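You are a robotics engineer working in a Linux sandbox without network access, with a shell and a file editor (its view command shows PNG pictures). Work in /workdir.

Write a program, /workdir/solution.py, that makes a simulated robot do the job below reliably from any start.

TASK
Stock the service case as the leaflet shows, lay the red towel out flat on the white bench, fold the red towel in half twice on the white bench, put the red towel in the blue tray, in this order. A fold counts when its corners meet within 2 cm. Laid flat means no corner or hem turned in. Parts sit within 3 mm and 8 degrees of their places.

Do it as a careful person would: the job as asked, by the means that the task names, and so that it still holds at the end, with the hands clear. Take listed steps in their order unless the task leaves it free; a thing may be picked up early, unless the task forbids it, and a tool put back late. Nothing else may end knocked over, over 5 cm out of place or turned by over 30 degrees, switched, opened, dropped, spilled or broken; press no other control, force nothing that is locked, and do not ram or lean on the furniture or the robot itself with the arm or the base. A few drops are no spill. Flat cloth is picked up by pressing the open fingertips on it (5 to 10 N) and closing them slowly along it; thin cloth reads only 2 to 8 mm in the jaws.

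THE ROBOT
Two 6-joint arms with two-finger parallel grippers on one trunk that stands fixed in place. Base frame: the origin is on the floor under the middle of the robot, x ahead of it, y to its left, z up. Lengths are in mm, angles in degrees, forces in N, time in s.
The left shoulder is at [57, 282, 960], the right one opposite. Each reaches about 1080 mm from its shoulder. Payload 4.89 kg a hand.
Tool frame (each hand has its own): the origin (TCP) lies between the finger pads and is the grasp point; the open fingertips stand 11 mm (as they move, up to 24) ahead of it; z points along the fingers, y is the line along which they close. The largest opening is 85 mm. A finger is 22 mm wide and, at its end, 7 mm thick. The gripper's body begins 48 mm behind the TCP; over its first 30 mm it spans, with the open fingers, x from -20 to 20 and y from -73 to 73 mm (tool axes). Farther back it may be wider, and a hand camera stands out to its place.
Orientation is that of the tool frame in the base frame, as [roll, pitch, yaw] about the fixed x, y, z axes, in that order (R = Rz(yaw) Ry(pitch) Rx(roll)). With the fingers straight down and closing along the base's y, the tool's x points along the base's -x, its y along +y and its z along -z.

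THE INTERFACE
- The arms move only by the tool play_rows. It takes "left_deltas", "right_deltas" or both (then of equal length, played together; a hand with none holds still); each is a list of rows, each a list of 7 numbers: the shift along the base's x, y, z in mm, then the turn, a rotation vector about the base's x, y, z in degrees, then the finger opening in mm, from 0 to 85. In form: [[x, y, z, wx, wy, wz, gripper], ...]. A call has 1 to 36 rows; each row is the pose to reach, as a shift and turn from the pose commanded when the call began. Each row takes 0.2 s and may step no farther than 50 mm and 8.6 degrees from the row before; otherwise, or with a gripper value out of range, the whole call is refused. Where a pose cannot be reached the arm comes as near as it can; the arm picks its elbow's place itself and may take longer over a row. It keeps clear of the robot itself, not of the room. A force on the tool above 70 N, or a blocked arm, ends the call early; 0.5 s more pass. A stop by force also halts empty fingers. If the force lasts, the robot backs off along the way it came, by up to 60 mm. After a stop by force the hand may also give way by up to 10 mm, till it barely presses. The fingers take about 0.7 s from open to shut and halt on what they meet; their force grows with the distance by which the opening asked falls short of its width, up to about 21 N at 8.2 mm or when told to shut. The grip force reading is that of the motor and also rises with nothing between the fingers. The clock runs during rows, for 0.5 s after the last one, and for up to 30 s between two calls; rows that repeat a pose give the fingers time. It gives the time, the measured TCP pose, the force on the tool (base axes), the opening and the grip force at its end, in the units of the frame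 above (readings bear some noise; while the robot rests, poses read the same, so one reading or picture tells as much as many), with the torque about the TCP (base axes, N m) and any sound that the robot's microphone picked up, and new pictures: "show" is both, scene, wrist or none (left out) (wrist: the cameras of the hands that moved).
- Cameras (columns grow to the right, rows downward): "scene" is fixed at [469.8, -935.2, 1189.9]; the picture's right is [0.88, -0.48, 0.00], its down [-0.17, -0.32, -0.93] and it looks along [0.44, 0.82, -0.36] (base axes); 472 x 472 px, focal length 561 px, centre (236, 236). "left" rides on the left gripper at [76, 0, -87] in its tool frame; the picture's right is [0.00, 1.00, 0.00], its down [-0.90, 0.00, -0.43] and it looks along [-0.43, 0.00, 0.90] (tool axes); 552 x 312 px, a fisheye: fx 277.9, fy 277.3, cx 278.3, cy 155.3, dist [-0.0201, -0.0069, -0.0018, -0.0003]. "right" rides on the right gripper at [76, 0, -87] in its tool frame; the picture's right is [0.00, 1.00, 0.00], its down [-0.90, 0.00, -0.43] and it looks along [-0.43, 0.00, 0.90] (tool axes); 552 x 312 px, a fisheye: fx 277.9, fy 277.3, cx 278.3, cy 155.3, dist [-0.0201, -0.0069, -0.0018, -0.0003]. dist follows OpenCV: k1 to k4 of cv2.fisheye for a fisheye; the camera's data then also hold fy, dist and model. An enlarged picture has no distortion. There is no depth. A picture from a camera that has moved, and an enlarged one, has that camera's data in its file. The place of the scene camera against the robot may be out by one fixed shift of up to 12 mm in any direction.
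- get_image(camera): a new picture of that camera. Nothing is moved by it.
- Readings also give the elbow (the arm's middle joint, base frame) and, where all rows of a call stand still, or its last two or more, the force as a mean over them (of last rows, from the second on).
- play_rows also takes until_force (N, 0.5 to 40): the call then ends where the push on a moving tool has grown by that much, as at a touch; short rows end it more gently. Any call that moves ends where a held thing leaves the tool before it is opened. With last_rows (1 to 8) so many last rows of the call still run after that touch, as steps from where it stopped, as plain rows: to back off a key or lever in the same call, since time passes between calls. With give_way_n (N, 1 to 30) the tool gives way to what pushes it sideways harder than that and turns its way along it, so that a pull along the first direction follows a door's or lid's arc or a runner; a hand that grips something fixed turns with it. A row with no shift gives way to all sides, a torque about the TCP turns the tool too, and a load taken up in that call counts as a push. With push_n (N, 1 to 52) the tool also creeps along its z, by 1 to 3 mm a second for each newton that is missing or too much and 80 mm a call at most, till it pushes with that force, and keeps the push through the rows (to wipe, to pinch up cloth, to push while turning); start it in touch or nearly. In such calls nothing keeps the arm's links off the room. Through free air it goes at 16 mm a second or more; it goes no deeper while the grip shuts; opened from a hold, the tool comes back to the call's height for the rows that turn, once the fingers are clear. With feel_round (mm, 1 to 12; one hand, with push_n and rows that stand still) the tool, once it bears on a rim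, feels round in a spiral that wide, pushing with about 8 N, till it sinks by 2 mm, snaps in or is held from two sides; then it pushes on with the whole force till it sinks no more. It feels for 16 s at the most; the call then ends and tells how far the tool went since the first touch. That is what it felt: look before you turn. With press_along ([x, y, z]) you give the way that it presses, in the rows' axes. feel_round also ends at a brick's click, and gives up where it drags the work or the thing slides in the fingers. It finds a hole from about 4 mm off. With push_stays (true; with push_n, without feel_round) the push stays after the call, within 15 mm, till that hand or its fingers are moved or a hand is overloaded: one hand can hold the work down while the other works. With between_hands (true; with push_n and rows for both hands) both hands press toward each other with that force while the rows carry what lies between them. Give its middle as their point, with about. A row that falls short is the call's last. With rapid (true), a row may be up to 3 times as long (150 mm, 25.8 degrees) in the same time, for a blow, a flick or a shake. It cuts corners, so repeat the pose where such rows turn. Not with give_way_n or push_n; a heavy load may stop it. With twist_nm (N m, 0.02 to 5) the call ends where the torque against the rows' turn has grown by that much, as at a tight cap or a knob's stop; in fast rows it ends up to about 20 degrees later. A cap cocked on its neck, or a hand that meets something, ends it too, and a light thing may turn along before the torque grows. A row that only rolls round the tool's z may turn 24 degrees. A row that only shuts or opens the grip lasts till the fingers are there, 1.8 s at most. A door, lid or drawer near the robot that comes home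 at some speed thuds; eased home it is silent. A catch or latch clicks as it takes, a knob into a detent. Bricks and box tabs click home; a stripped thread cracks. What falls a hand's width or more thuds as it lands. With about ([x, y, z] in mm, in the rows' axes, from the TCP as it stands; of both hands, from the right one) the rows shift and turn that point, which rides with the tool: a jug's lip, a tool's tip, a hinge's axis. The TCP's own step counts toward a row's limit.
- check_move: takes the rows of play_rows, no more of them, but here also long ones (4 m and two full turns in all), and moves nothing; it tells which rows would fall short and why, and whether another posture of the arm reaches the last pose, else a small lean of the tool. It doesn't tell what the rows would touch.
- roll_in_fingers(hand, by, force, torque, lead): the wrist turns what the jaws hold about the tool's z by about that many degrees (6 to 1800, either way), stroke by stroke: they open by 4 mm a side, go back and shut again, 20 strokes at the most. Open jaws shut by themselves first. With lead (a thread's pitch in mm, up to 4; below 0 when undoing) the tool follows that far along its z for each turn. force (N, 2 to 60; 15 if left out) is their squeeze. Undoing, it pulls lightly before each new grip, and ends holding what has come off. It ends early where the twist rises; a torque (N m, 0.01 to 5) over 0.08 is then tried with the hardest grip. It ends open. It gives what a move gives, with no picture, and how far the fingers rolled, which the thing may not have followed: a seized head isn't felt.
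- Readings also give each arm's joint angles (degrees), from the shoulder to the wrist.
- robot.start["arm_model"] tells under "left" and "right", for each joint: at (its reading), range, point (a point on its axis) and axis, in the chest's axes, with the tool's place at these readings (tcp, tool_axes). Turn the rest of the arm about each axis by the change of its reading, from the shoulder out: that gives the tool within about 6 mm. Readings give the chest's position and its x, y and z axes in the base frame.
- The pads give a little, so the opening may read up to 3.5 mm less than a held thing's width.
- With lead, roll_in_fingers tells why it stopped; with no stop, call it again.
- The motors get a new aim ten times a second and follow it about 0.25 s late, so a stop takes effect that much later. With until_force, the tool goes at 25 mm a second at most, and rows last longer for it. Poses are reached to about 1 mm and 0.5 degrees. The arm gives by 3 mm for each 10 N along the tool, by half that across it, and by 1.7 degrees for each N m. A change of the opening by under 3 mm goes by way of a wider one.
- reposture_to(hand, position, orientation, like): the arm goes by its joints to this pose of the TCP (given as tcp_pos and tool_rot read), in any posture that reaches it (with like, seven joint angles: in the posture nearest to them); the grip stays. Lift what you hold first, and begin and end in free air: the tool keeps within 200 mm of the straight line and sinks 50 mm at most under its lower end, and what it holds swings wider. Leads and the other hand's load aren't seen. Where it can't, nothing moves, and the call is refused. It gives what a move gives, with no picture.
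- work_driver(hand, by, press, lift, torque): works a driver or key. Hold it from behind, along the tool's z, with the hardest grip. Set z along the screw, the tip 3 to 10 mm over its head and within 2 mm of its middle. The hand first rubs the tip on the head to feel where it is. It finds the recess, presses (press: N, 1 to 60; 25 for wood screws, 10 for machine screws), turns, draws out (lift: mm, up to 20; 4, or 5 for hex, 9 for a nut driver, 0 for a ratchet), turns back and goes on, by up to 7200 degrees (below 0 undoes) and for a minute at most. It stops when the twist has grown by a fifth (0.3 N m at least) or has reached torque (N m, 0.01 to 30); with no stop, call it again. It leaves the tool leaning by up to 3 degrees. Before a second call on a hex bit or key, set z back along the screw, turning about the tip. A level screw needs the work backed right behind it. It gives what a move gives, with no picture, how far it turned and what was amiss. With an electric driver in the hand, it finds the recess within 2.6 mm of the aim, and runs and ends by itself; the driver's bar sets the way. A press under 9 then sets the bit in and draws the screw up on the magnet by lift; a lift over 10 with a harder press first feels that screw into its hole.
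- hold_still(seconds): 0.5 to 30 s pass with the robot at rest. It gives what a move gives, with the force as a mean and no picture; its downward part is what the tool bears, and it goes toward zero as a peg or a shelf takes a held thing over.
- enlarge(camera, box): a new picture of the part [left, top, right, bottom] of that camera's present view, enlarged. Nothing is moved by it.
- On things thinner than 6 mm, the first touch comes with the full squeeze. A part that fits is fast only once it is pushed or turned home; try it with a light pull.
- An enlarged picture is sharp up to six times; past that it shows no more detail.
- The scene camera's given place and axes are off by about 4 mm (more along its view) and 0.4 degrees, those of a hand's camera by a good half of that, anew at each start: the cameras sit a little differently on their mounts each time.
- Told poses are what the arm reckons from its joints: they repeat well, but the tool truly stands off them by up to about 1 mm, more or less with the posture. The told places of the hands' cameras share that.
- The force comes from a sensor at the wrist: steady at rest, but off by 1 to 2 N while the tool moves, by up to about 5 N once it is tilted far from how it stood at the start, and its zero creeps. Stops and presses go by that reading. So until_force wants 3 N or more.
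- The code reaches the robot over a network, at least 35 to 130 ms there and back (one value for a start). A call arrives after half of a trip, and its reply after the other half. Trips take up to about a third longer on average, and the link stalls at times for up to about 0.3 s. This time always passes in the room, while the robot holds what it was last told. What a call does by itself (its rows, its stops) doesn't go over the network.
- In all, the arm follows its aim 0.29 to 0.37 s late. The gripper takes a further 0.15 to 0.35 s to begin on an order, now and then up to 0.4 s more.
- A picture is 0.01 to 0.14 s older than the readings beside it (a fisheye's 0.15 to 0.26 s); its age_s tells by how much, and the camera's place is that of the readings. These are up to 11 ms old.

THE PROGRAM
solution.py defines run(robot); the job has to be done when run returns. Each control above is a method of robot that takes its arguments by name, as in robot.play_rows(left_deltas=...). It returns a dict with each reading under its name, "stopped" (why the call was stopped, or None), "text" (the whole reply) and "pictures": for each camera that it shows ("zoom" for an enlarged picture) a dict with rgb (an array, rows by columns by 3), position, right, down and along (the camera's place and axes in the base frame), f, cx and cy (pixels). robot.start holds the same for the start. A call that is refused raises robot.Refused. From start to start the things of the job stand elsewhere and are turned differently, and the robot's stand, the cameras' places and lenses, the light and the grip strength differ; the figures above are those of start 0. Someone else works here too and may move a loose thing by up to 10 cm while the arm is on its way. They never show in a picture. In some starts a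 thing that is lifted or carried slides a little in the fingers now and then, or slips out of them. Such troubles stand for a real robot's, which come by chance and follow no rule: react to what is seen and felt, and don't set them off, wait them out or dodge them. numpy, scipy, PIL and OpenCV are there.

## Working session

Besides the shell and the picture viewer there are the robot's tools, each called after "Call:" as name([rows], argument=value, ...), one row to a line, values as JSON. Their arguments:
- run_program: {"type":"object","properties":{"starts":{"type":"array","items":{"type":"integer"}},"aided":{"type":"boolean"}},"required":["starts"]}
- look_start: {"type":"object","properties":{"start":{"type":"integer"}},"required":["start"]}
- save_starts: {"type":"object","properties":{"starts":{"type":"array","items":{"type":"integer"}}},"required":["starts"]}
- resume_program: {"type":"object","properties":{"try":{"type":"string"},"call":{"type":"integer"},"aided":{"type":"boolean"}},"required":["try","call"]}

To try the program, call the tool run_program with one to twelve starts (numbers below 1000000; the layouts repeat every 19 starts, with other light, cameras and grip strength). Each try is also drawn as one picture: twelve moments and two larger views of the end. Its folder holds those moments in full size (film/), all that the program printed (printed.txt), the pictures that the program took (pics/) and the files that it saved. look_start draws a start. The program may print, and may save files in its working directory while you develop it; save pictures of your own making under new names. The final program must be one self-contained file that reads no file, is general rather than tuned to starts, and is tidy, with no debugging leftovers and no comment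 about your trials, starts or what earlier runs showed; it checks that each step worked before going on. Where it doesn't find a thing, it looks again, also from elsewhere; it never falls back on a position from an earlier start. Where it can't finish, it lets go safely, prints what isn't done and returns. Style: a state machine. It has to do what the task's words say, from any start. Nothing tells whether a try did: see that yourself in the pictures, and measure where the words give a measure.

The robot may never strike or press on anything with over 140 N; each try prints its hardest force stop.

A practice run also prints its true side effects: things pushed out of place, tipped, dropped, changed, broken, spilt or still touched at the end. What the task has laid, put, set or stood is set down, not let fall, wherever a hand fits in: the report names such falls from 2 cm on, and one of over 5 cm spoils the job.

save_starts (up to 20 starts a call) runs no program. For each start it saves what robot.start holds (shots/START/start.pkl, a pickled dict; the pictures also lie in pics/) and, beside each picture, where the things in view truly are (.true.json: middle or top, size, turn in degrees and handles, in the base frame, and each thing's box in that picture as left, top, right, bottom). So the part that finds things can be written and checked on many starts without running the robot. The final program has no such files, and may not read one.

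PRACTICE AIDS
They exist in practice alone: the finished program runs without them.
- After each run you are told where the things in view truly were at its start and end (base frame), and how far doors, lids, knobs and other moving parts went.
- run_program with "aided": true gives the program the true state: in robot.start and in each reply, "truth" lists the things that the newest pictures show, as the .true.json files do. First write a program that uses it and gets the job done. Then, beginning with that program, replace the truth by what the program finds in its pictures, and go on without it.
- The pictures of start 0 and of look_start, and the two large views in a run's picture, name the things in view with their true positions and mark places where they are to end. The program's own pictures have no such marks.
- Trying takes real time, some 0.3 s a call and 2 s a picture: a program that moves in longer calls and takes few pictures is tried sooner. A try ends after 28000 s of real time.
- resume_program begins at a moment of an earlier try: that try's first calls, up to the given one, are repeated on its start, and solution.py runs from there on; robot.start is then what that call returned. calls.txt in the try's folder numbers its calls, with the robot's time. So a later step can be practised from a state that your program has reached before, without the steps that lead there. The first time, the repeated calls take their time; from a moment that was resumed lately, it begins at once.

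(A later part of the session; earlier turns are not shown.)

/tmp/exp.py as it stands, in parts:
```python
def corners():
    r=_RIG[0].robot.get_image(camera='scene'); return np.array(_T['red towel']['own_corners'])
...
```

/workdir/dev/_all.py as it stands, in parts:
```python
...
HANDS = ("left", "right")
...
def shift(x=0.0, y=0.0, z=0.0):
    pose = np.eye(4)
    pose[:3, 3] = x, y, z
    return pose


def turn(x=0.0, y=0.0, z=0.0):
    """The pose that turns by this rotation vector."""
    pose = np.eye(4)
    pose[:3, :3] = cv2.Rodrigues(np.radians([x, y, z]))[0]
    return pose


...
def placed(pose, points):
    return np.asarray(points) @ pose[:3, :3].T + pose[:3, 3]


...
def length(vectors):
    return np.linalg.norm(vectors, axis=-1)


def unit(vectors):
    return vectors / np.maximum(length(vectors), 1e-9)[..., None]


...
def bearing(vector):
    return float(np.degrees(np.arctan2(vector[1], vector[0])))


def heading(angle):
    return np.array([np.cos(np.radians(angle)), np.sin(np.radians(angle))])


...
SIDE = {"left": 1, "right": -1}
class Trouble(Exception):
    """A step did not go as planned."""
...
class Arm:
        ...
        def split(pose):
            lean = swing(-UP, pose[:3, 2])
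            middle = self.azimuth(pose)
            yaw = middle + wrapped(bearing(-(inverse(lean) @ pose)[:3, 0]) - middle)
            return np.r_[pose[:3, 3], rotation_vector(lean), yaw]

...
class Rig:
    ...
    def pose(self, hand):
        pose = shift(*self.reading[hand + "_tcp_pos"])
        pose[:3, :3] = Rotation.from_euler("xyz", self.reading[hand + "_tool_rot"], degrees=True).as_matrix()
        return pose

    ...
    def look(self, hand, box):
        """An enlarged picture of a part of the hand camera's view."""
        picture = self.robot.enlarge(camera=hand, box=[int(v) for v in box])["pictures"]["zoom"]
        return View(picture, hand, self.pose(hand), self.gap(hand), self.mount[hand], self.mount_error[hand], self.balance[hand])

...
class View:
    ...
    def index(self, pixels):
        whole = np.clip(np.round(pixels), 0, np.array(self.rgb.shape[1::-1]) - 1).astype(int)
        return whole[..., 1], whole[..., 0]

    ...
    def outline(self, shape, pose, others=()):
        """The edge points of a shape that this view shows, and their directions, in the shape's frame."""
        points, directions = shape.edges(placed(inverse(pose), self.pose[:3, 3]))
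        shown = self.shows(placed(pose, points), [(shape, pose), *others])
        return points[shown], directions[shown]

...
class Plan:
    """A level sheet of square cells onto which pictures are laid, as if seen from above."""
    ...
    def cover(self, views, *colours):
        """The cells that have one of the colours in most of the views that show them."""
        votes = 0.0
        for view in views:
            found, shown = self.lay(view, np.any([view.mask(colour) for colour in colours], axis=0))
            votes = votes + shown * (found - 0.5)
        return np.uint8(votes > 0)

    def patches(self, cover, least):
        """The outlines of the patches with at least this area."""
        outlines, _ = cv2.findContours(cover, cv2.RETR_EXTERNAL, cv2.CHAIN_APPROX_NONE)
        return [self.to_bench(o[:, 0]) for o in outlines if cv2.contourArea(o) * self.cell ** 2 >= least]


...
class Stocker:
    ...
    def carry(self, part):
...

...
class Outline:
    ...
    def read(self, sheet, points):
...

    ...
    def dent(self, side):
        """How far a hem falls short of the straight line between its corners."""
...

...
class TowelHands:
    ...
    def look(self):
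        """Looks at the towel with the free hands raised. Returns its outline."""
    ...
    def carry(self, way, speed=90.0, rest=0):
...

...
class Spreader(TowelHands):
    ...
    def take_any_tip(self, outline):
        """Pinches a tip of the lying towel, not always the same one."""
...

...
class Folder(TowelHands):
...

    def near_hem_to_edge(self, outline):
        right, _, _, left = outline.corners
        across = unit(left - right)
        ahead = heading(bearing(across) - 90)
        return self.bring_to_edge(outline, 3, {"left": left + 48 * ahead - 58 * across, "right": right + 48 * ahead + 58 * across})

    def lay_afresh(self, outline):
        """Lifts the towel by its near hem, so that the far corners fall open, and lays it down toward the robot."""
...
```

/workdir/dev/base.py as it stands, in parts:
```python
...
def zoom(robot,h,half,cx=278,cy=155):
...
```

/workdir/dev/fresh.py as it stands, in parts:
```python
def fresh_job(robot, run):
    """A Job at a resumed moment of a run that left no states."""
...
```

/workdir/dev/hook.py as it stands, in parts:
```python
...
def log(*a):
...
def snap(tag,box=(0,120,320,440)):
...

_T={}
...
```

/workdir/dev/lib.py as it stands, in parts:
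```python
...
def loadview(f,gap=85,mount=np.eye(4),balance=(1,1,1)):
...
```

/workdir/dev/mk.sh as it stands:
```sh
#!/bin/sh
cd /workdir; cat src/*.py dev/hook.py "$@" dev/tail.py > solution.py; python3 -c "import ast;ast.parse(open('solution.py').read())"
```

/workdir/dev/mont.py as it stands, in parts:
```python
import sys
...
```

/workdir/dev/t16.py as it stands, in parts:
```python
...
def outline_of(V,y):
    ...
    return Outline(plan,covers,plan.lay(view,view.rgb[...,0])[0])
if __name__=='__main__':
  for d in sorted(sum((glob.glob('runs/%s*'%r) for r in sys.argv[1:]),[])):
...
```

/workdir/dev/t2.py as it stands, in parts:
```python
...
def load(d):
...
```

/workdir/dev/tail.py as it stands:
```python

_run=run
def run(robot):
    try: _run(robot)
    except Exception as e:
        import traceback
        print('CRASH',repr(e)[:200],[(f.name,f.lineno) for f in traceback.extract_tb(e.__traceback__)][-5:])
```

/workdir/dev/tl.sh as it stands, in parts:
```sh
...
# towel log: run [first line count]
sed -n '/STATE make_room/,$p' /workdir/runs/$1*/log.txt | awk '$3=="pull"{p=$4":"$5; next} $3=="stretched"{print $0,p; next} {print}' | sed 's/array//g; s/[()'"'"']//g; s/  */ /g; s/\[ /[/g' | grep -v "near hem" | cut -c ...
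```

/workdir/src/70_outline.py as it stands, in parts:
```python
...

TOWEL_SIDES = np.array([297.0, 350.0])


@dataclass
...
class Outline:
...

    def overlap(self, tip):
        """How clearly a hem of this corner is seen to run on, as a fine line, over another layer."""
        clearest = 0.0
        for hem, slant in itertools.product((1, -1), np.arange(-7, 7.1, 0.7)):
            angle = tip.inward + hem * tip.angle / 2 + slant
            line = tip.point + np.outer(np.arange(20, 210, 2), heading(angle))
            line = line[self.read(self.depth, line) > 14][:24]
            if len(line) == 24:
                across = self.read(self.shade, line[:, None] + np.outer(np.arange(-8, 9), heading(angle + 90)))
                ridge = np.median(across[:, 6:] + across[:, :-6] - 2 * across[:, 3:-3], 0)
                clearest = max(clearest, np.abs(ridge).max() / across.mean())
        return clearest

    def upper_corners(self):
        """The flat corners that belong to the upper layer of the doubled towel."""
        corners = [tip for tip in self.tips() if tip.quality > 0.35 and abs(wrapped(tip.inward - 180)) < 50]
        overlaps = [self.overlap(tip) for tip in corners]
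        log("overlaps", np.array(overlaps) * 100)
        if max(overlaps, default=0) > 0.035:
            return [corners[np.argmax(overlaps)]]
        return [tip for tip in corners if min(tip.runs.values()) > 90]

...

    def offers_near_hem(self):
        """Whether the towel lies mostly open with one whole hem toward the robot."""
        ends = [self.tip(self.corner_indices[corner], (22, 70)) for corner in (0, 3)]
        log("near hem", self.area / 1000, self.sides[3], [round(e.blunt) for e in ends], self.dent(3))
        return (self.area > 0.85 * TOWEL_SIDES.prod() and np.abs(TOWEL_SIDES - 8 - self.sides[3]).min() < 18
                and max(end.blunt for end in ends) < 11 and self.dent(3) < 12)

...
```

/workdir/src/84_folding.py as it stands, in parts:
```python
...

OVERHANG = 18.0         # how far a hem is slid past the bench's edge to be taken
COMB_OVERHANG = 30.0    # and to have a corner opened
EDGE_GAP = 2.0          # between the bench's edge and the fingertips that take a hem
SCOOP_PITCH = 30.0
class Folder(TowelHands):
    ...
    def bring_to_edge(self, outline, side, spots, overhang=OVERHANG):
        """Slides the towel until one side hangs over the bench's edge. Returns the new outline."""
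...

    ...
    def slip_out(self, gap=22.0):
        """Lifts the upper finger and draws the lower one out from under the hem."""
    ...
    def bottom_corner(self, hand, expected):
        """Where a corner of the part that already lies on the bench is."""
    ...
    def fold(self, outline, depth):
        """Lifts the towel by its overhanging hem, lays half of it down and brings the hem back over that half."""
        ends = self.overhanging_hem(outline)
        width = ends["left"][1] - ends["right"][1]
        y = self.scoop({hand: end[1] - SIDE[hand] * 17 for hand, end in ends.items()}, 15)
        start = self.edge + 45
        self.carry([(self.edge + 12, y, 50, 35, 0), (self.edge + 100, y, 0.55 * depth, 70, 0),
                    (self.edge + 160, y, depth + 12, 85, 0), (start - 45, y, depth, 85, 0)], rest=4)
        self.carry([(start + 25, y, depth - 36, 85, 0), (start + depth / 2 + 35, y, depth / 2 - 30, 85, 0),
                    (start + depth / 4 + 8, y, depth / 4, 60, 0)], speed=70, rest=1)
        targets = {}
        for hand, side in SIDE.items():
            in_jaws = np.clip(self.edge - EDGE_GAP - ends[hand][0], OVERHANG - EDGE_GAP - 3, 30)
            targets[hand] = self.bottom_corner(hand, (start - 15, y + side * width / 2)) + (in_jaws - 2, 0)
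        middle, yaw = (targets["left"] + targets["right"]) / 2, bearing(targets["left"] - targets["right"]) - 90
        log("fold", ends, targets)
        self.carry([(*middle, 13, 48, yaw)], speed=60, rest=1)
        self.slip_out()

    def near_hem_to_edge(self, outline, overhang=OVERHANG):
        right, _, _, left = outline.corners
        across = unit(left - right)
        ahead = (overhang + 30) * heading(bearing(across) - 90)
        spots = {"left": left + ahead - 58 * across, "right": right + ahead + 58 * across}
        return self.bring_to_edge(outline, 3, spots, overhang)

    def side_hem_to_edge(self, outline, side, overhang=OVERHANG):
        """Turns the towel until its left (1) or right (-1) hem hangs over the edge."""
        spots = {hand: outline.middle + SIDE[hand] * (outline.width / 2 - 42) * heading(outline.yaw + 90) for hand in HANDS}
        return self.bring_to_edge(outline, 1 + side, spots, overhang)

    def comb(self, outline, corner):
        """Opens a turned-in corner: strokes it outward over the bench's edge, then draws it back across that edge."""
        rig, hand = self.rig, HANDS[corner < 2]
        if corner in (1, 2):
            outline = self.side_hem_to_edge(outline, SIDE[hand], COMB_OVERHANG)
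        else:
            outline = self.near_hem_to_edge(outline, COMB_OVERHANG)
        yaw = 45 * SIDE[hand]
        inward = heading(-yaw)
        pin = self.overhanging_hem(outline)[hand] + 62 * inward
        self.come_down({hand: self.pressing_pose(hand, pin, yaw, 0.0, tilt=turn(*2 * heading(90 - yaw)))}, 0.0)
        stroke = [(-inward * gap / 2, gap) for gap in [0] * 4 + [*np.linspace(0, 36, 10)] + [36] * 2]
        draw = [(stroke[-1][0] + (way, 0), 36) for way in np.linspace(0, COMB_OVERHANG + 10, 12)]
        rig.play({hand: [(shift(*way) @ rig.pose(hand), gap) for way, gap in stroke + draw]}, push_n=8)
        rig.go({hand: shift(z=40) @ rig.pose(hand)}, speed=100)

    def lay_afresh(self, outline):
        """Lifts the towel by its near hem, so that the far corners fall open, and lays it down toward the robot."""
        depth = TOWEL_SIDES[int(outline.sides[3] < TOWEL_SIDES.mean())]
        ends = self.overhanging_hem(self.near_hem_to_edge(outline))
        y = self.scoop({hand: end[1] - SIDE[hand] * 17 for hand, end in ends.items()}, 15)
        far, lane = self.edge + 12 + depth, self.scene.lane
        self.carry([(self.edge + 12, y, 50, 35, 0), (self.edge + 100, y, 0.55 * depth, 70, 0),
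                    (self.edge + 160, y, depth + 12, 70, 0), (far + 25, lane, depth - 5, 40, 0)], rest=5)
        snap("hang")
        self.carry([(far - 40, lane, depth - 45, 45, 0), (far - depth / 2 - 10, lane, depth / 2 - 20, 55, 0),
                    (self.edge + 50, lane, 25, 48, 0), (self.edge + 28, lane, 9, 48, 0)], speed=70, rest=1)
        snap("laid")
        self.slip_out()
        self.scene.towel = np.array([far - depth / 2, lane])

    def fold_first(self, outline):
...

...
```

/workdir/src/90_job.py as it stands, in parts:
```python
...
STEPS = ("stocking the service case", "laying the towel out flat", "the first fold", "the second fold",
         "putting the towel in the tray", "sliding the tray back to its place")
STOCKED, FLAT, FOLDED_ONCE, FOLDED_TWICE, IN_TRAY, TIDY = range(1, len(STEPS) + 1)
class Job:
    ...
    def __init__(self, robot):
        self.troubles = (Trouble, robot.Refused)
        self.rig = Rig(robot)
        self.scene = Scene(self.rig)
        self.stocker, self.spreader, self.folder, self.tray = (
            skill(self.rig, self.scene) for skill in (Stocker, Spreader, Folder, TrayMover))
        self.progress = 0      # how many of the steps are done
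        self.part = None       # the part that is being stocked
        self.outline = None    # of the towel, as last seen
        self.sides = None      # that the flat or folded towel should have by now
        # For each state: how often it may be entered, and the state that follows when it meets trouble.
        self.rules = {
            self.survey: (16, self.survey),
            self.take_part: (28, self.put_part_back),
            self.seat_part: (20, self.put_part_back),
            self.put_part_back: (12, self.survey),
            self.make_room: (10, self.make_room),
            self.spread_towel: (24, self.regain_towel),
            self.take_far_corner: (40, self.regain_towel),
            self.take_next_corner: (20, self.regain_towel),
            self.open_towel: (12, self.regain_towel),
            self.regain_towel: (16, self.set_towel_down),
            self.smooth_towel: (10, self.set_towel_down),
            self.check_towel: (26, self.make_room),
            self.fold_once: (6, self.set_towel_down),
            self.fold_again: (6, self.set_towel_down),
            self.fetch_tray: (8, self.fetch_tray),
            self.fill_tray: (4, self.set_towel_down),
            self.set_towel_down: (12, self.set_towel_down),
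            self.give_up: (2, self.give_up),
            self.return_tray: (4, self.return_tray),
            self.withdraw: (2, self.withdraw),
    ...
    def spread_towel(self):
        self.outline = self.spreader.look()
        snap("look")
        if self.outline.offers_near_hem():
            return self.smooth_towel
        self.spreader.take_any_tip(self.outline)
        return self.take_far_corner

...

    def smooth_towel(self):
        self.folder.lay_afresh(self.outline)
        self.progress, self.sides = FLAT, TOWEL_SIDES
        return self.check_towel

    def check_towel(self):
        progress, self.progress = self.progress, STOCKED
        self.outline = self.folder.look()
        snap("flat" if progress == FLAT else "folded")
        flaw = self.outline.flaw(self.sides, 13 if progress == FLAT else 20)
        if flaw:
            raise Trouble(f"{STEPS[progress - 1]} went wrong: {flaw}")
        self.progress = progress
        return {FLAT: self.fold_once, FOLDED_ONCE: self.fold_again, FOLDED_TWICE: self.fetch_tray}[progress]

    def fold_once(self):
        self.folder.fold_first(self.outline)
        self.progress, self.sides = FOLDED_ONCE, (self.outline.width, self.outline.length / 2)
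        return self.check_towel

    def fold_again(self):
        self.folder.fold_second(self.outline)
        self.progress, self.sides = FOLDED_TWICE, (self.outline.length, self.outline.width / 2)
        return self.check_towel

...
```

Call:
resume_program(try="045_start107", call=461, aided=true)

```text
start 107: the program ran to its end; ended at 849 s after 35 calls; force stops 0; side effects: none; picture: runs/053_start107/film.png
truly, at the start (base frame, mm): service case middle [957.0, -478.0, 756.0], turned -85.0 degrees; belt carton middle [924.0, -320.0, 775.0], turned -69.0 degrees; rod oil bottle middle [809.0, -532.0, 778.0], turned -21.0 degrees; swab tube middle [815.0, -240.0, 781.0], turned -80.0 degrees; spare feed motor middle [919.0, -624.0, 769.0], turned 142.0 degrees; grease pot middle [800.0, -446.0, 758.0], turned 163.0 degrees; fuse carton middle [796.0, -189.0, 760.0], turned 20.0 degrees; flanged idler middle [653.0, -220.0, 749.0], turned 30.0 degrees; idler spring middle [645.0, -370.0, 761.0], turned 107.0 degrees; small tape roll middle [709.0, -404.0, 749.0], turned -169.0 degrees; red towel middle [746.0, 271.0, 759.0], its own corners [[718.0, 309.0, 742.0], [683.0, 166.0, 741.0], [751.0, 178.0, 763.0], [823.0, 382.0, 741.0]], 28% lying open; white bench top [945.0, -100.0, 740.0], turned -90.0 degrees; blue tray top [1062.0, 197.0, 744.0], turned -109.0 degrees; spring stand middle [655.0, -525.0, 749.0], turned 0.0 degrees
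truly, at the end (base frame, mm): service case middle [957.0, -478.0, 756.0], turned -85.0 degrees; belt carton middle [998.0, -410.0, 780.0], turned -86.0 degrees; rod oil bottle middle [1003.0, -473.0, 783.0], turned -25.0 degrees; swab tube middle [1009.0, -538.0, 786.0], turned -87.0 degrees; spare feed motor middle [952.0, -413.0, 774.0], turned 152.0 degrees; grease pot middle [957.0, -478.0, 763.0], turned 95.0 degrees; fuse carton middle [961.0, -542.0, 765.0], turned 95.0 degrees; flanged idler middle [904.0, -417.0, 766.0], turned 34.0 degrees; idler spring middle [909.0, -481.0, 766.0], turned 99.0 degrees; small tape roll middle [916.0, -545.0, 766.0], turned -164.0 degrees; red towel middle [787.0, 31.0, 741.0], its own corners [[962.0, 181.0, 743.0], [609.0, 172.0, 741.0], [610.0, -119.0, 742.0], [967.0, -116.0, 742.0]], 100% lying open; white bench top [945.0, -100.0, 740.0], turned -90.0 degrees; blue tray top [1099.0, 197.0, 744.0], turned -90.0 degrees
start blunt [ 1.4  3.  17.6  1.9] z [2. 0. 0. 0.] true sides [295.1 334.4 280.5 357. ] 0.99
turned blunt [ 2.5  0.5  6.4 12.4] z [0. 2. 0. 0.] true sides [357.  293.1 329.3 278.9] 0.99
laid blunt [0.4 0.4 3.  9. ] z [1. 1. 2. 0.] true sides [357.  297.  353.1 291. ] 1.0
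```

```bash
cd /workdir && for s in 4 9 13 16 17 18; do echo == $s; grep -E " (flat|folded|in tray|down) \(| fold " runs/044_start$s/log.txt | cut -d' ' -f3- | sed 's/array//g; s/[()'"'"']//g' | cut -c1-150; done
```

```text
== 4
flat [[611,208,741],[611,-148,745],[907,-147,741],[906,203,744]], 1.0 [7.7, 7.7]
fold {left: [581.1, 206.5], right: [ 582.1, -148.5]} {left: [640.1, 202.5], right: [ 635.1, -146.5]}
folded [[620,206,743],[616,-149,746],[612,-146,741],[620,205,741]], 0.51 [7.7, 8.0]
fold {left: [578.1,  96.3], right: [581.1, -49.5]} {left: [642.1,  94.3], right: [640.1, -46.5]}
folded [[628,101,741],[619,94,751],[619,96,746],[624,98,745]], 0.26 [7.7, 7.0]
down [[854,-48,771],[860,-58,769],[858,-57,770],[856,-53,770]], 0.24 [4.5, 4.5]
in tray [[840,-48,745],[851,-56,753],[848,-58,749],[846,-54,749]], 0.27 [17.6, 17.6]
== 9
flat [[965,172,741],[610,175,742],[610,-118,741],[961,-112,750]], 0.99 [7.6, 7.9]
fold {left: [579.9, 175.8], right: [ 580.9, -116.2]} {left: [629.9, 172.8], right: [ 628.9, -112.2]}
folded [[612,175,741],[611,176,744],[609,-117,750],[609,-111,741]], 0.5 [7.6, 7.9]
fold {left: [577.9, 115.4], right: [579. , -57.9]} {left: [636.9, 115.4], right: [636.8, -57.9]}
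folded [[618,117,743],[619,116,741],[615,113,749],[616,114,743]], 0.26 [7.3, 7.3]
down [[820,118,767],[821,118,764],[819,114,771],[818,115,771]], 0.24 [4.3, 4.3]
in tray [[809,117,747],[810,118,745],[812,114,754],[810,115,748]], 0.26 [18.5, 18.5]
== 13
flat [[964,-83,741],[607,-89,741],[610,207,741],[964,204,741]], 0.99 [7.9, 7.6]
fold {left: [581.5, 204.8], right: [579.9, -89.4]} {left: [632.5, 205.8], right: [634. , -83.4]}
folded [[616,-83,743],[612,-88,744],[611,208,742],[611,206,741]], 0.51 [7.9, 7.6]
fold {left: [579.9, 149.4], right: [582.5, -26.3]} {left: [636. , 143.4], right: [636.5, -25.3]}
folded [[615,141,745],[614,146,746],[622,150,741],[616,146,741]], 0.27 [7.2, 7.2]
down [[818,142,770],[818,146,772],[823,150,762],[819,146,767]], 0.25 [4.3, 4.0]
in tray [[809,141,750],[810,146,751],[813,150,745],[806,146,745]], 0.27 [18.4, 18.0]
== 16
flat [[966,173,744],[610,177,744],[610,-119,742],[962,-109,756]], 1.0 [7.5, 7.5]
fold {left: [581.4, 176.4], right: [ 579.4, -116.6]} {left: [634.4, 176.4], right: [ 631.3, -105.6]}
folded [[615,177,741],[615,183,747],[611,-113,749],[613,-114,741]], 0.51 [7.5, 7.5]
fold {left: [580.4, 119.4], right: [579.4, -55.2]} {left: [639.4, 118.4], right: [637.4, -51.2]}
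folded [[617,120,743],[618,119,741],[619,120,751],[615,117,743]], 0.25 [8.3, 7.3]
down [[818,121,768],[819,120,765],[820,120,768],[817,118,770]], 0.24 [3.9, 3.9]
in tray [[808,120,747],[808,120,745],[815,121,756],[810,118,748]], 0.25 [17.9, 17.9]
== 17
flat [[965,175,743],[608,178,743],[609,-118,745],[964,-118,748]], 0.99 [7.6, 7.6]
fold {left: [580.7, 178.5], right: [ 580. , -116.4]} {left: [630.7, 175.5], right: [ 628.5, -115.4]}
folded [[613,177,741],[611,178,745],[609,-118,748],[607,-116,741]], 0.5 [7.6, 7.6]
fold {left: [577.7, 119.2], right: [577.8, -54.3]} {left: [642.7, 115.2], right: [645.6, -57.3]}
folded [[623,117,742],[625,118,741],[622,114,752],[620,116,743]], 0.26 [7.3, 7.6]
down [[826,118,767],[827,119,765],[825,115,771],[824,117,771]], 0.24 [3.9, 3.9]
in tray [[815,117,747],[816,118,745],[818,115,754],[814,115,749]], 0.26 [17.9, 17.9]
== 18
flat [[905,50,744],[909,403,742],[612,405,741],[608,50,744]], 1.0 [7.6, 7.6]
fold {left: [583.1, 401.7], right: [581.1,  49.2]} {left: [636.1, 403.7], right: [630.1,  54.2]}
folded [[609,55,741],[615,407,741],[616,407,743],[609,54,746]], 0.52 [7.6, 7.6]
fold {left: [580.1, 297.5], right: [582. , 151.6]} {left: [632.1, 298.5], right: [631.2, 153.6]}
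folded [[610,300,743],[615,301,742],[618,302,741],[610,300,749]], 0.25 [7.2, 7.2]
down [[846,135,771],[844,141,772],[843,145,771],[845,136,772]], 0.24 [4.3, 4.3]
in tray [[838,137,748],[831,143,748],[830,146,745],[838,139,754]], 0.26 [18.4, 18.4]
```

```bash
cd /workdir && python3 dev/mont.py $(ls runs/045_start109/pics/*zoom.png | sort -V | tail -17 | sed -n '1p;3p;5,7p;11p;13p;15p;17p') -c 3 -s 0.8 -r 180
```

```text
(no output)
```

View /workdir/v/m.png

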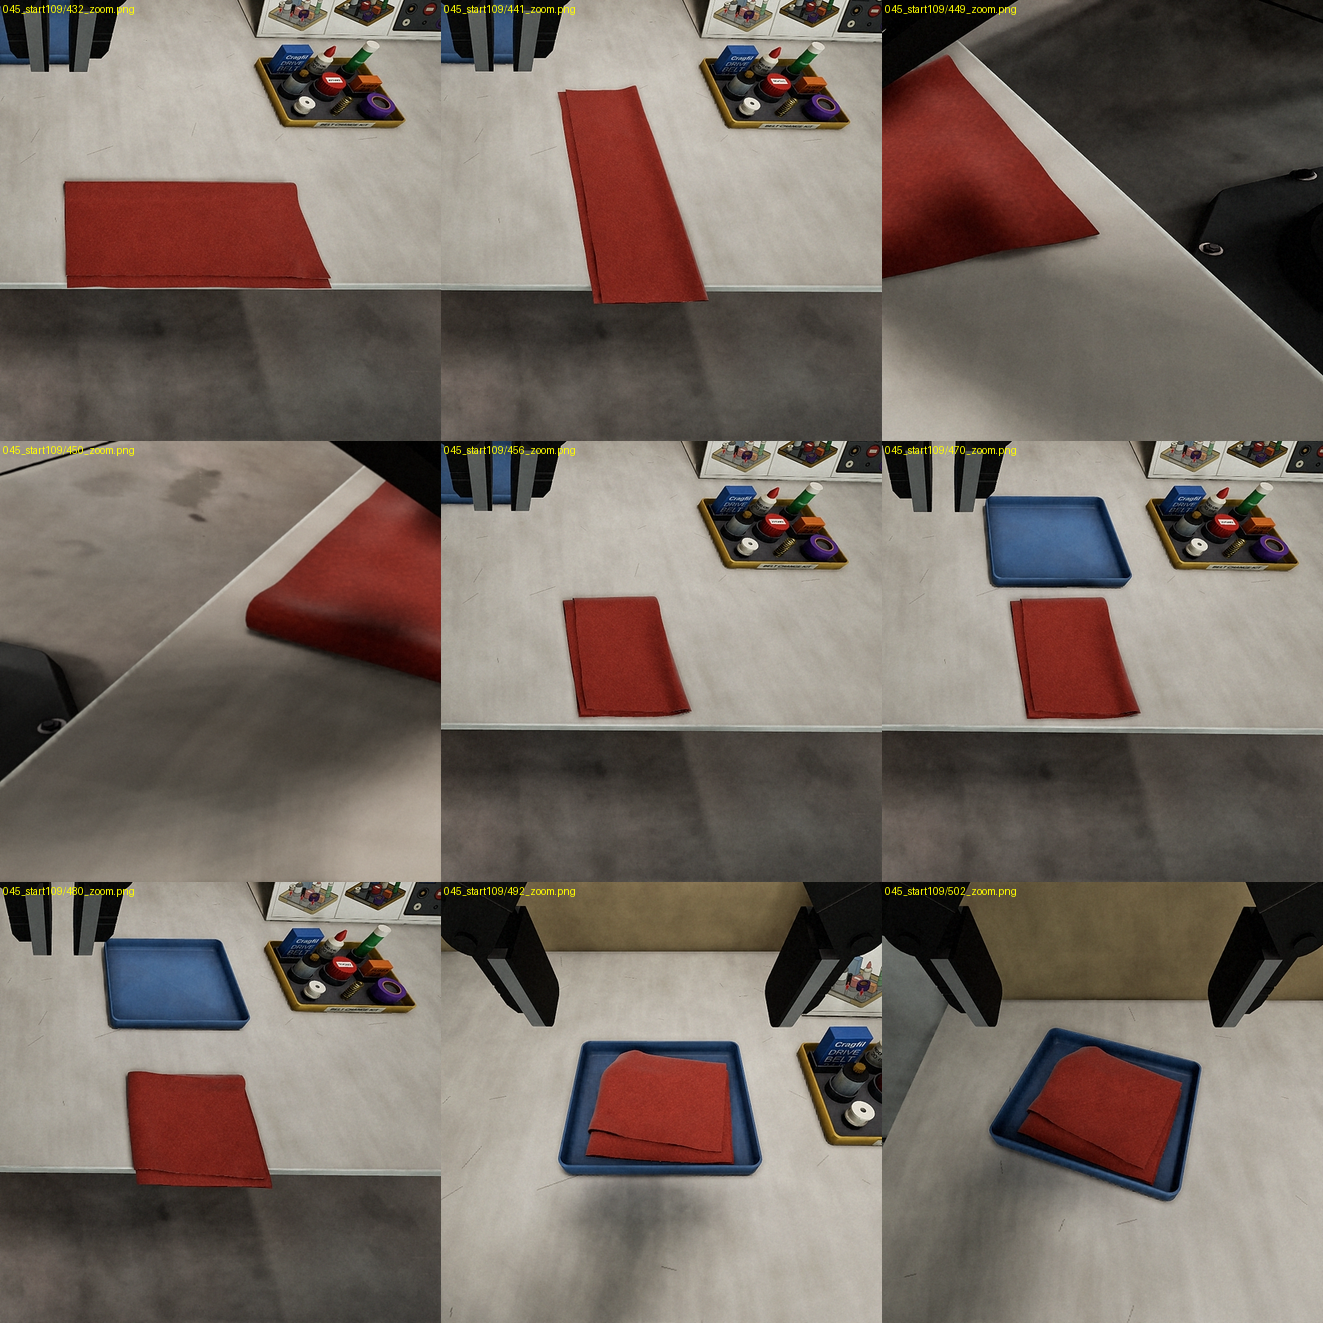

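```bash
cd /workdir && python3 dev/mont.py $(ls runs/045_start109/pics/*zoom.png | sort -V | tail -23 | sed -n '1p;3,7p') -c 3 -s 0.8 -r 180; python3 - <<'EOF'
exec(open('/workdir/dev/t16.py').read().split('if __name__')[0])
F=sorted(glob.glob('runs/045_start109/pics/*zoom.png'))[-23:]
V=[loadview(f,8) for f in F[:8]]
for k in (0,2,6):
    o=outline_of(V[k:k+2],30); print(o.corners.ravel(),o.sides)
for v,s in zip(V[4:6],(1,-1)):
    m=np.array([630,30+s*176,742]); p=Plan(m,60.,742,1.); P=max(p.patches(p.cover([v],'red'),300),key=len); print(P[(P@(-1,s)).argmax()], placed(v.tool,(0,0,24)))
EOF
```

```text
[ 612.6  -143.03  904.75 -141.73  908.07  203.4   615.37  205.66] [292.15 345.14 292.71 348.71]
[ 582.93 -146.06  876.37 -142.07  876.88  203.55  583.91  205.34] [293.46 345.62 292.98 351.41]
[ 597.44 -141.12  744.61 -144.43  747.49  206.58  598.26  206.18] [147.21 351.03 149.22 347.3 ]
[616. 209.] [725.1  187.98 813.16]
[ 608. -142.] [ 723.19 -130.23  813.9 ]
```

View /workdir/v/m.png

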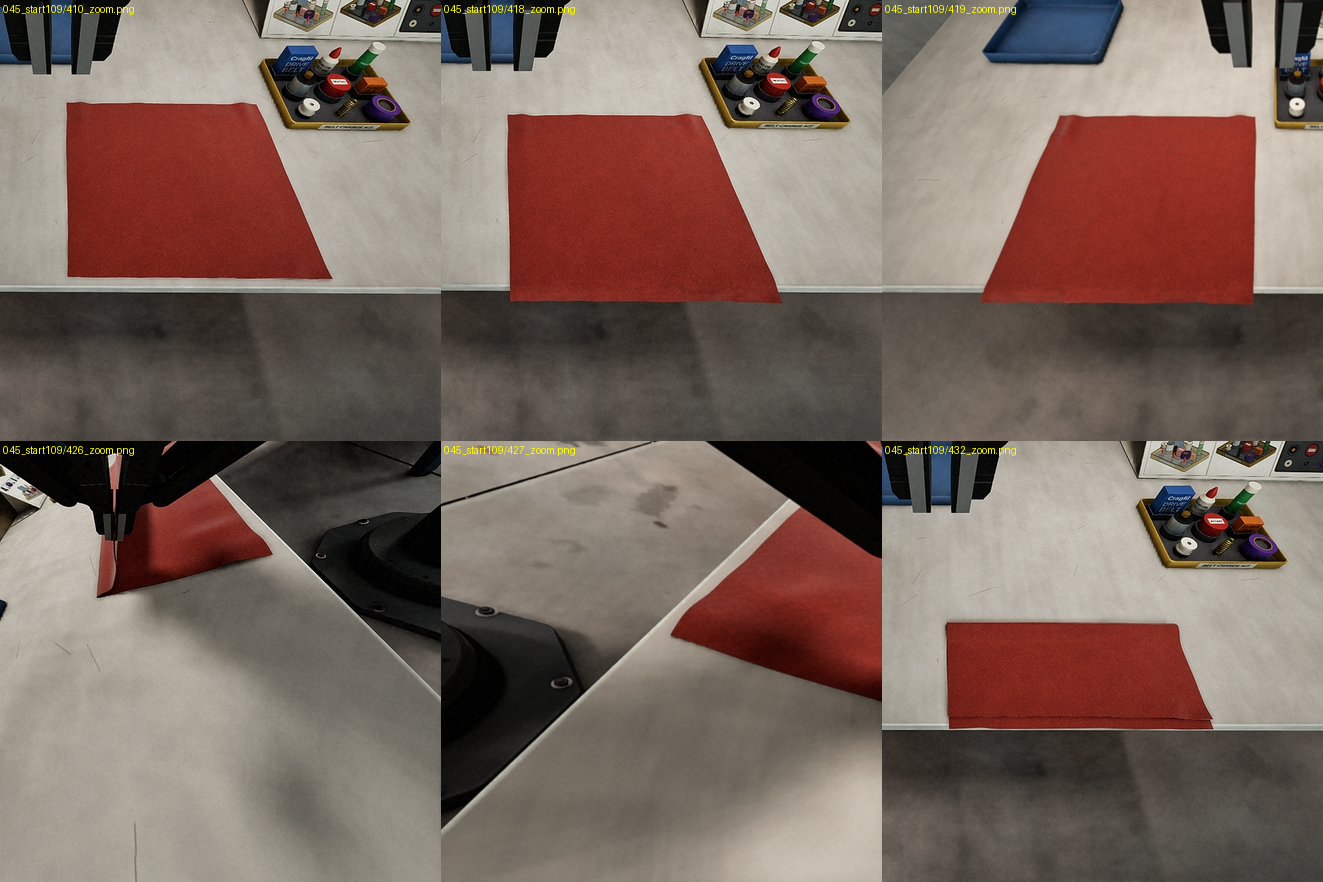

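```bash
cd /workdir && python3 - <<'EOF'
p='src/84_folding.py'; s=open(p).read()
s=s.replace(s[s.index('    def comb('):s.index('    def lay_afresh')],'')
s=s.replace('''OVERHANG = 18.0         # how far a hem is slid past the bench's edge to be taken
COMB_OVERHANG = 30.0    # and to have a corner opened
EDGE_GAP = 2.0          # between the bench's edge and the fingertips that take a hem''','''OVERHANG = 18.0     # how far a hem is slid past the bench's edge to be taken
EDGE_GAP = 2.0      # between the bench's edge and the fingertips that take it''')
s=s.replace(s[s.index('    def near_hem_to_edge'):s.index('    def side_hem_to_edge')],'''    def near_hem_to_edge(self, outline):
        right, _, _, left = outline.corners
        across = unit(left - right)
        ahead = 48 * heading(bearing(across) - 90)
        return self.bring_to_edge(outline, 3, {"left": left + ahead - 58 * across, "right": right + ahead + 58 * across})

''')
open(p,'w').write(s)
EOF
grep enlarge runs/045_start109/calls.txt | tail -23 | head -3
cat > dev/e13.py <<'EOF'
def trace(job,tag):
    job.rig.robot.get_image(camera='scene'); C=np.array(_T['red towel']['own_corners']); C=C[np.argsort(C[:,2])]
    tip=np.mean([placed(job.rig.pose(h),(0,0,24)) for h in HANDS],0)
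    print(tag,np.int_(tip[[0,2]]-(0,740)),'bottom',C[:2,0].mean(),'top',C[2:,0].mean())
def run(robot):
    job=fresh_job(robot,'045_start109'); f=job.folder; rig=job.rig
    o=f.look(); carry=f.carry; last=[None]
    def c(way,speed=90.,rest=0):
        if speed>75: carry(way,speed,rest); last[0]=np.array(way[-1]); return
        for w in way:
            n=int(length((np.array(w)-last[0])[:3])/30)+1
            for k in range(1,n+1): carry([tuple(last[0]+(np.array(w)-last[0])*k/n)],speed); trace(job,'')
            last[0]=np.array(w)
    f.carry=c
    f.fold_first(o); trace(job,'end')
EOF
dev/mk.sh dev/fresh.py dev/e13.py
```

```text
367 607.8 s enlarge
368 607.9 s enlarge
374 622.9 s enlarge
```

Call:
resume_program(try="045_start109", call=368, aided=true)

```text
start 109: the program ran to its end; ended at 714 s after 100 calls; force stops 0; side effects: none; picture: runs/054_start109/film.png
truly, at the start (base frame, mm): service case middle [929.0, -284.0, 756.0], turned -91.0 degrees; belt carton middle [803.0, -151.0, 775.0], turned -15.0 degrees; rod oil bottle middle [789.0, -206.0, 778.0], turned 101.0 degrees; swab tube middle [737.0, -308.0, 781.0], turned -105.0 degrees; spare feed motor middle [702.0, -564.0, 769.0], turned 155.0 degrees; grease pot middle [875.0, -438.0, 758.0], turned -4.0 degrees; fuse carton middle [676.0, -395.0, 760.0], turned 117.0 degrees; flanged idler middle [676.0, -248.0, 749.0], turned -27.0 degrees; idler spring middle [782.0, -299.0, 761.0], turned -39.0 degrees; small tape roll middle [934.0, -508.0, 749.0], turned 74.0 degrees; red towel middle [739.0, 311.0, 759.0], its own corners [[713.0, 345.0, 741.0], [654.0, 223.0, 742.0], [705.0, 237.0, 770.0], [871.0, 393.0, 743.0]], 29% lying open; blue tray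 top [1068.0, 282.0, 744.0], turned -109.0 degrees; spring stand middle [655.0, -475.0, 749.0], turned 0.0 degrees
truly, at the end (base frame, mm): service case middle [929.0, -284.0, 756.0], turned -91.0 degrees; belt carton middle [977.0, -221.0, 780.0], turned -90.0 degrees; rod oil bottle middle [976.0, -284.0, 783.0], turned 41.0 degrees; swab tube middle [975.0, -349.0, 786.0], turned -97.0 degrees; spare feed motor middle [930.0, -220.0, 774.0], turned -179.0 degrees; grease pot middle [929.0, -284.0, 763.0], turned 89.0 degrees; fuse carton middle [929.0, -348.0, 765.0], turned 89.0 degrees; flanged idler middle [883.0, -219.0, 766.0], turned -33.0 degrees; idler spring middle [882.0, -284.0, 766.0], turned -43.0 degrees; small tape roll middle [882.0, -347.0, 766.0], turned 67.0 degrees; red towel middle [684.0, 30.0, 742.0], its own corners [[615.0, 207.0, 748.0], [617.0, -148.0, 746.0], [611.0, -146.0, 741.0], [610.0, 208.0, 741.0]], 52% lying open; white bench top [945.0, -50.0, 740.0], turned -90.0 degrees; blue tray top [1101.0, 281.0, 744.0], turned -90.0 degrees; spring stand middle [655.0, -475.0, 749.0], turned 0.0 degrees
 [622 279] bottom 607.0 top 621.5
 [645 268] bottom 619.5 top 645.0
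 [669 255] bottom 620.0 top 668.5
 [691 235] bottom 620.0 top 690.5
 [713 215] bottom 620.0 top 712.5
 [736 195] bottom 619.5 top 735.0
 [758 176] bottom 619.5 top 757.0
 [780 155] bottom 619.5 top 779.5
 [802 136] bottom 619.5 top 802.0
 [825 115] bottom 619.5 top 824.0
 [800 104] bottom 619.5 top 797.5
 [775  94] bottom 619.5 top 770.5
 [750  83] bottom 619.5 top 744.0
 [725  72] bottom 619.5 top 717.0
 [702  57] bottom 619.5 top 693.5
 [680  43] bottom 619.5 top 670.5
 [657  27] bottom 611.0 top 647.5
 [635  12] bottom 610.5 top 624.5
end [614  51] bottom 610.5 top 616.0
```

```bash
cd /workdir && cp runs/054_start109/fresh.pkl runs/045_start109/ && cat > dev/t17.py <<'EOF'
exec(open('/workdir/dev/t16.py').read().split('if __name__')[0])
def looks(d):
    F=sorted(glob.glob(d+'/pics/*zoom.png'),key=lambda f:int(f.split('/')[-1].split('_')[0])); 
    F=[f for f in F if json.load(open(f[:-3]+'json'))['position'][2]>1260]
    n=lambda f:int(f.split('/')[-1].split('_')[0])
    for a,b in zip(F,F[1:]):
        if n(b)==n(a)+1:
            V=[loadview(f,8) for f in (a,b)]; yield n(a),outline_of(V,(V[0].tool[1,3]+V[1].tool[1,3])/2),V
def profile(o,c,hem):
    P=o.corners; along=unit(P[(c+hem)%4]-P[c]); best=(0,0)
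    for slant in np.arange(-6,6.1,1):
        a=bearing(along)+slant
        line=P[c]+np.outer(np.arange(20,80,2),heading(a)); ins=np.arange(3,50)
        across=o.read(o.shade,line[:,None]+np.outer(ins,heading(bearing(along)+90*hem)))
        ridge=np.median(across[:,6:]+across[:,:-6]-2*across[:,3:-3],0)/across.mean()
        ridge[:4]=0
        best=max(best,(ridge.max(),ins[3:-3][ridge.argmax()]))
    return '%d@%d'%(best[0]*100,best[1])
if __name__=='__main__':
  for d in sorted(sum((glob.glob('runs/%s*'%r) for r in sys.argv[1:]),[])):
    for n,o,V in looks(d):
        if o.area<60000 and o.points[:,0].min()>592 and o.area>0.93*o.length*o.width and abs(o.yaw)<5 and max(o.dent(s) for s in range(4))<6:
            print(d[5:],n,np.int_(o.sides),[profile(o,c,h) for c,h in ((0,-1),(3,1),(0,1),(3,-1))])
EOF
python3 dev/t17.py 044 045
```

```text
044_start16 446 [151  63 147  59] ['1@32', '18@10', '29@41', '29@17']
044_start17 452 [165 294 172 288] ['1@30', '1@31', '1@11', '1@10']
044_start17 475 [141 173 146 170] ['1@10', '1@44', '1@46', '1@40']
044_start9 447 [141 173 142 176] ['1@12', '1@23', '1@29', '1@41']
045_start102 463 [141 168 148 170] ['1@11', '1@16', '1@13', '0@17']
045_start103 505 [174 140 177 143] ['2@19', '2@12', '1@42', '1@40']
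045_start105 567 [143 171 148 173] ['2@43', '1@37', '1@40', '1@30']
045_start106 480 [171 293 177 291] ['1@40', '2@38', '1@44', '1@46']
```

```bash
cd /workdir && sed -i 's/if o.area<60000 and o.points\[:,0\].min()>592 and .*:$/if 20000<o.area<60000 and o.points[:,0].min()>592 and o.area>0.93*o.length*o.width and np.ptp(o.sides.reshape(2,2),axis=0).max()<20:/' dev/t17.py && sed -i "s/\['position'\]\[2\]>1260/['position'][2]>1240/" dev/t17.py && python3 dev/t17.py 044 045; cat runs/045_start109/pics/432_zoom.json; ls runs/045_start109/pics | grep "^43"
```

```text
044_start13 454 [170 292 166 290] ['1@16', '2@36', '1@16', '1@21']
044_start13 477 [140 171 143 173] ['2@29', '1@19', '1@13', '1@38']
044_start13 493 [140 173 141 174] ['2@45', '2@25', '1@15', '1@21']
044_start16 375 [352 104 350 115] ['1@11', '4@10', '0@30', '21@15']
044_start16 399 [355 114 357 119] ['3@10', '4@10', '0@25', '22@13']
044_start16 421 [174 292 168 291] ['1@36', '1@24', '1@46', '1@19']
044_start16 422 [175 125 172 130] ['0@46', '0@42', '0@36', '21@17']
044_start16 445 [143 170 143 171] ['1@42', '1@29', '1@20', '1@32']
044_start16 461 [143 172 143 171] ['2@10', '1@22', '1@21', '1@31']
044_start17 452 [165 294 172 288] ['1@30', '1@31', '1@11', '1@10']
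044_start17 475 [141 173 146 170] ['1@10', '1@44', '1@46', '1@40']
044_start17 491 [142 172 147 171] ['1@30', '1@11', '1@15', '1@40']
044_start18 440 [141 349 139 344] ['1@43', '2@18', '1@38', '1@10']
044_start18 465 [175 135 176 139] ['1@32', '1@33', '1@41', '1@35']
044_start18 481 [176 135 175 139] ['1@21', '2@23', '1@12', '1@42']
044_start4 442 [141 353 140 350] ['1@46', '1@19', '2@46', '1@37']
044_start4 467 [173 140 176 143] ['2@43', '2@19', '1@28', '1@12']
044_start4 483 [175 140 176 142] ['1@42', '2@46', '1@19', '1@22']
044_start9 423 [164 295 166 290] ['1@33', '1@25', '1@18', '1@21']
044_start9 447 [141 173 142 176] ['1@12', '1@23', '1@29', '1@41']
044_start9 463 [141 174 139 176] ['1@35', '1@27', '1@20', '1@20']
045_start100 534 [135 354 138 349] ['1@19', '1@34', '1@39', '1@46']
045_start100 558 [169 144 171 146] ['2@18', '1@39', '1@14', '0@17']
045_start100 572 [170 143 171 146] ['2@17', '1@45', '1@30', '1@16']
045_start101 451 [171 294 167 290] ['2@33', '2@26', '1@21', '1@42']
045_start101 474 [142 165 148 173] ['2@12', '2@18', '1@19', '1@35']
045_start101 489 [142 165 149 173] ['1@16', '1@18', '1@20', '1@34']
045_start102 440 [172 290 170 290] ['1@12', '1@32', '1@32', '1@43']
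045_start102 463 [141 168 148 170] ['1@11', '1@16', '1@13', '0@17']
045_start102 478 [141 169 147 170] ['1@11', '1@14', '1@12', '1@34']
045_start103 482 [141 355 141 348] ['2@46', '2@23', '1@11', '1@30']
045_start103 505 [174 140 177 143] ['2@19', '2@12', '1@42', '1@40']
045_start103 520 [174 140 178 144] ['1@27', '2@27', '1@42', '2@41']
045_start105 545 [164 296 167 289] ['1@14', '1@20', '1@28', '1@44']
045_start105 567 [143 171 148 173] ['2@43', '1@37', '1@40', '1@30']
045_start105 582 [142 172 146 174] ['1@43', '1@42', '1@42', '1@43']
045_start106 480 [171 293 177 291] ['1@40', '2@38', '1@44', '1@46']
045_start106 502 [145 172 149 173] ['2@28', '1@16', '1@13', '1@24']
045_start106 517 [146 173 149 173] ['2@46', '1@37', '1@41', '1@32']
045_start109 432 [147 351 148 346] ['30@10', '20@10', '2@45', '1@20']
045_start109 456 [172 139 172 147] ['2@20', '1@32', '4@10', '1@17']
045_start109 470 [172 139 174 146] ['1@35', '1@10', '4@10', '1@16']
{"position": [511.9, 219.4, 1259.7], "right": [0.0022, 1.0, 0.0051], "down": [0.7914, -0.0049, 0.6113], "along": [0.6113, 0.0027, -0.7914], "f": 433.7, "cx": 481.8, "cy": 425.3, "age_s": 0.224}432_zoom.json
432_zoom.png
433_zoom.json
433_zoom.png
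```

```bash
cd /workdir && python3 - <<'EOF'
def edit(p,*pairs):
    s=open(p).read()
    for a,b in pairs:
        if isinstance(a,tuple): a=s[s.index(a[0]):s.index(a[1]) if a[1] else None]
        assert s.count(a)==1,(p,a)
        s=s.replace(a,b)
    open(p,'w').write(s)
open('dev/ed.py','w').write('''def edit(p,*pairs):
    p='/workdir/'+p; s=open(p).read()
    for a,b in pairs:
        if isinstance(a,tuple): i=s.index(a[0]); a=s[i:s.index(a[1],i) if a[1] else None]
        assert s.count(a)==1,(p,a)
        s=s.replace(a,b)
    open(p,'w').write(s)
''')
edit('src/84_folding.py',
 (('        targets = {}\n','    def near_hem_to_edge'),'''        in_jaws = {hand: np.clip(self.edge - EDGE_GAP - end[0], OVERHANG - EDGE_GAP - 3, 30) for hand, end in ends.items()}
        # The lower half may slide along as the fold closes, so its corners are sighted anew on the way.
        for short, height in ((16, 24), (3, 15), (0, 13)):
            left, right = (self.bottom_corner(hand, (start - 25, y + side * width / 2)) + (in_jaws[hand] + short, 0)
                           for hand, side in SIDE.items())
            log("fold", in_jaws, left, right)
            self.carry([(*(left + right) / 2, height, 48, bearing(left - right) - 90)], speed=60, rest=1)
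        self.slip_out()

'''))
edit('src/70_outline.py',
 (('    def overlap(','    def upper_corners'),'''    def fine_lines(self, line, angle, offsets):
        """How much darker than the cloth on either side a line is, when moved by each offset along the angle."""
        before, on, after = (self.read(self.shade, line[:, None] + np.outer(offsets + aside, heading(angle)))
                             for aside in (-3, 0, 3))
        return np.median(before + after - 2 * on, 0) / on.mean()

    def overlap(self, tip):
        """How clearly a hem of this corner is seen to run on, as a fine line, over another layer."""
        clearest = 0.0
        for hem, slant in itertools.product((1, -1), np.arange(-7, 7.1, 0.7)):
            angle = tip.inward + hem * tip.angle / 2 + slant
            line = tip.point + np.outer(np.arange(20, 210, 2), heading(angle))
            line = line[self.read(self.depth, line) > 14][:24]
            if len(line) == 24:
                clearest = max(clearest, np.abs(self.fine_lines(line, angle + 90, np.arange(-5, 6))).max())
        return clearest

'''),
 (('    def offers_near_hem',None),'''    def bluntness(self):
        """How much of each corner is missing."""
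        return np.array([self.tip(index, (38, 120)).blunt for index in self.corner_indices])

    def is_staggered(self):
        """Whether the hem of the top layer is seen well short of a near corner."""
        for corner, hem, slant in itertools.product((0, 3), (1, -1), range(-4, 5)):
            angle = bearing(self.corners[(corner + hem) % 4] - self.corners[corner]) + slant
            line = self.corners[corner] + np.outer(np.arange(20, 80, 2), heading(angle))
            offsets = np.arange(10, 45)
            darkness = self.fine_lines(line, angle + 90 * hem, offsets)
            if darkness.max() > 0.06 and offsets[darkness.argmax()] + 50 * np.radians(slant) * hem > 14:
                return True
        return False

    def offers_near_hem(self):
        """Whether the towel lies mostly open with one whole hem toward the robot."""
        log("near hem", self.area / 1000, self.sides[3], self.bluntness(), self.dent(3))
        return (self.area > 0.85 * TOWEL_SIDES.prod() and np.abs(TOWEL_SIDES - 10 - self.sides[3]).min() < 20
                and self.bluntness()[[0, 3]].max() < 25 and self.dent(3) < 12)

    def flaw(self, sides, folded):
        """What keeps the towel from being a neat rectangle with these sides; None if nothing does."""
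        opposite = self.sides.reshape(2, 2)
        excess = opposite - np.sort(sides)[np.argsort(opposite.mean(0))]
        diagonals = length(self.corners[:2] - self.corners[2:])
        log("outline", self.area / 1000, self.sides, self.bluntness(), np.array([self.dent(side) for side in range(4)]), np.ptp(diagonals), excess.mean(0), self.corners.ravel())
        if excess.min() < -24 or excess.mean(0).max() > 9 or np.ptp(diagonals) > 30:
            return "it has not the size and shape that it should have"
        if self.bluntness().max() > (16 if folded else TURNED_IN):
            return "a corner is turned in"
        if max(self.dent(side) for side in range(4)) > TURNED_IN:
            return "a hem is turned in"
        if folded and self.is_staggered():
            return "its corners do not meet"
        return None


'''),
 ('TOWEL_SIDES = np.array([297.0, 350.0])\n','TOWEL_SIDES = np.array([297.0, 350.0])\nTURNED_IN = 12.0    # a corner or a hem that falls short by more than this\n'))
edit('src/90_job.py',
 ("        self.sides = None      # that the flat or folded towel should have by now\n","        self.sides = None      # that the flat or folded towel should have by now\n        self.smoothings = 0    # since the towel was last shaken out\n"),
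 ("            self.smooth_towel: (10, self.set_towel_down),\n","            self.smooth_towel: (12, self.set_towel_down),\n            self.turn_towel: (12, self.set_towel_down),\n"),
 ("""        if self.outline.offers_near_hem():
            return self.smooth_towel
        self.spreader.take_any_tip(self.outline)
""","""        if self.smoothings < 4 and self.outline.offers_near_hem():
            return self.smooth_towel
        self.spreader.take_any_tip(self.outline)
        self.smoothings = 0
"""),
 (("    def smooth_towel","    def fold_once"),'''    def smooth_towel(self):
        self.smoothings += 1
        self.folder.lay_afresh(self.outline)
        self.progress, self.sides = FLAT, TOWEL_SIDES
        return self.check_towel

    def turn_towel(self):
        """A quarter turn, so that a corner which hanging did not open comes between the fingers, and the other way round."""
        self.folder.side_hem_to_edge(self.outline, -1 if self.outline.bluntness().argmax() % 2 else 1, -10)
        return self.spread_towel

    def check_towel(self):
        progress, self.progress = self.progress, STOCKED
        self.outline = self.folder.look()
        snap("flat" if progress == FLAT else "folded")
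        flaw = self.outline.flaw(self.sides, progress > FLAT)
        if flaw and progress == FLAT and self.outline.offers_near_hem():
            return self.turn_towel
        if flaw:
            raise Trouble(f"{STEPS[progress - 1]} went wrong: {flaw}")
        self.progress = progress
        return {FLAT: self.fold_once, FOLDED_ONCE: self.fold_again, FOLDED_TWICE: self.fetch_tray}[progress]

'''))
EOF
cat > dev/t18.py <<'EOF'
exec(open('/workdir/dev/t17.py').read().rsplit('if __name__',1)[0])
for d in sorted(sum((glob.glob('runs/%s*'%r) for r in sys.argv[1:]),[])):
    print(d[5:],[(n,o.is_staggered()) for n,o,V in looks(d) if 20000<o.area<60000 and o.points[:,0].min()>592 and o.area>0.93*o.length*o.width and np.ptp(o.sides.reshape(2,2),axis=0).max()<20])
EOF
python3 dev/t18.py 045; for s in 100 105 103; do echo $s; awk '{print $2}' runs/045_start$s/calls.txt | tail -1; done
```

```text
045_start100 [(534, False), (558, False), (572, False)]
045_start101 [(451, False), (474, False), (489, False)]
045_start102 [(440, False), (463, False), (478, False)]
045_start103 [(482, False), (505, False), (520, False)]
045_start105 [(545, False), (567, False), (582, False)]
045_start106 [(480, False), (502, False), (517, False)]
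045_start107 []
045_start109 [(432, False), (456, False), (470, False)]
100
1131.8
105
1105.3
103
979.3
```

```bash
cd /workdir && cat > /tmp/x.py <<'EOF'
def run(robot):
    job=fresh_job(robot,'045_start107'); job.tray.home=shift(1062,197,740)@turn(z=-109); job.progress,job.sides=FLAT,TOWEL_SIDES; job.run(job.check_towel)
EOF
dev/mk.sh dev/fresh.py /tmp/x.py
```

```text
(no output)
```

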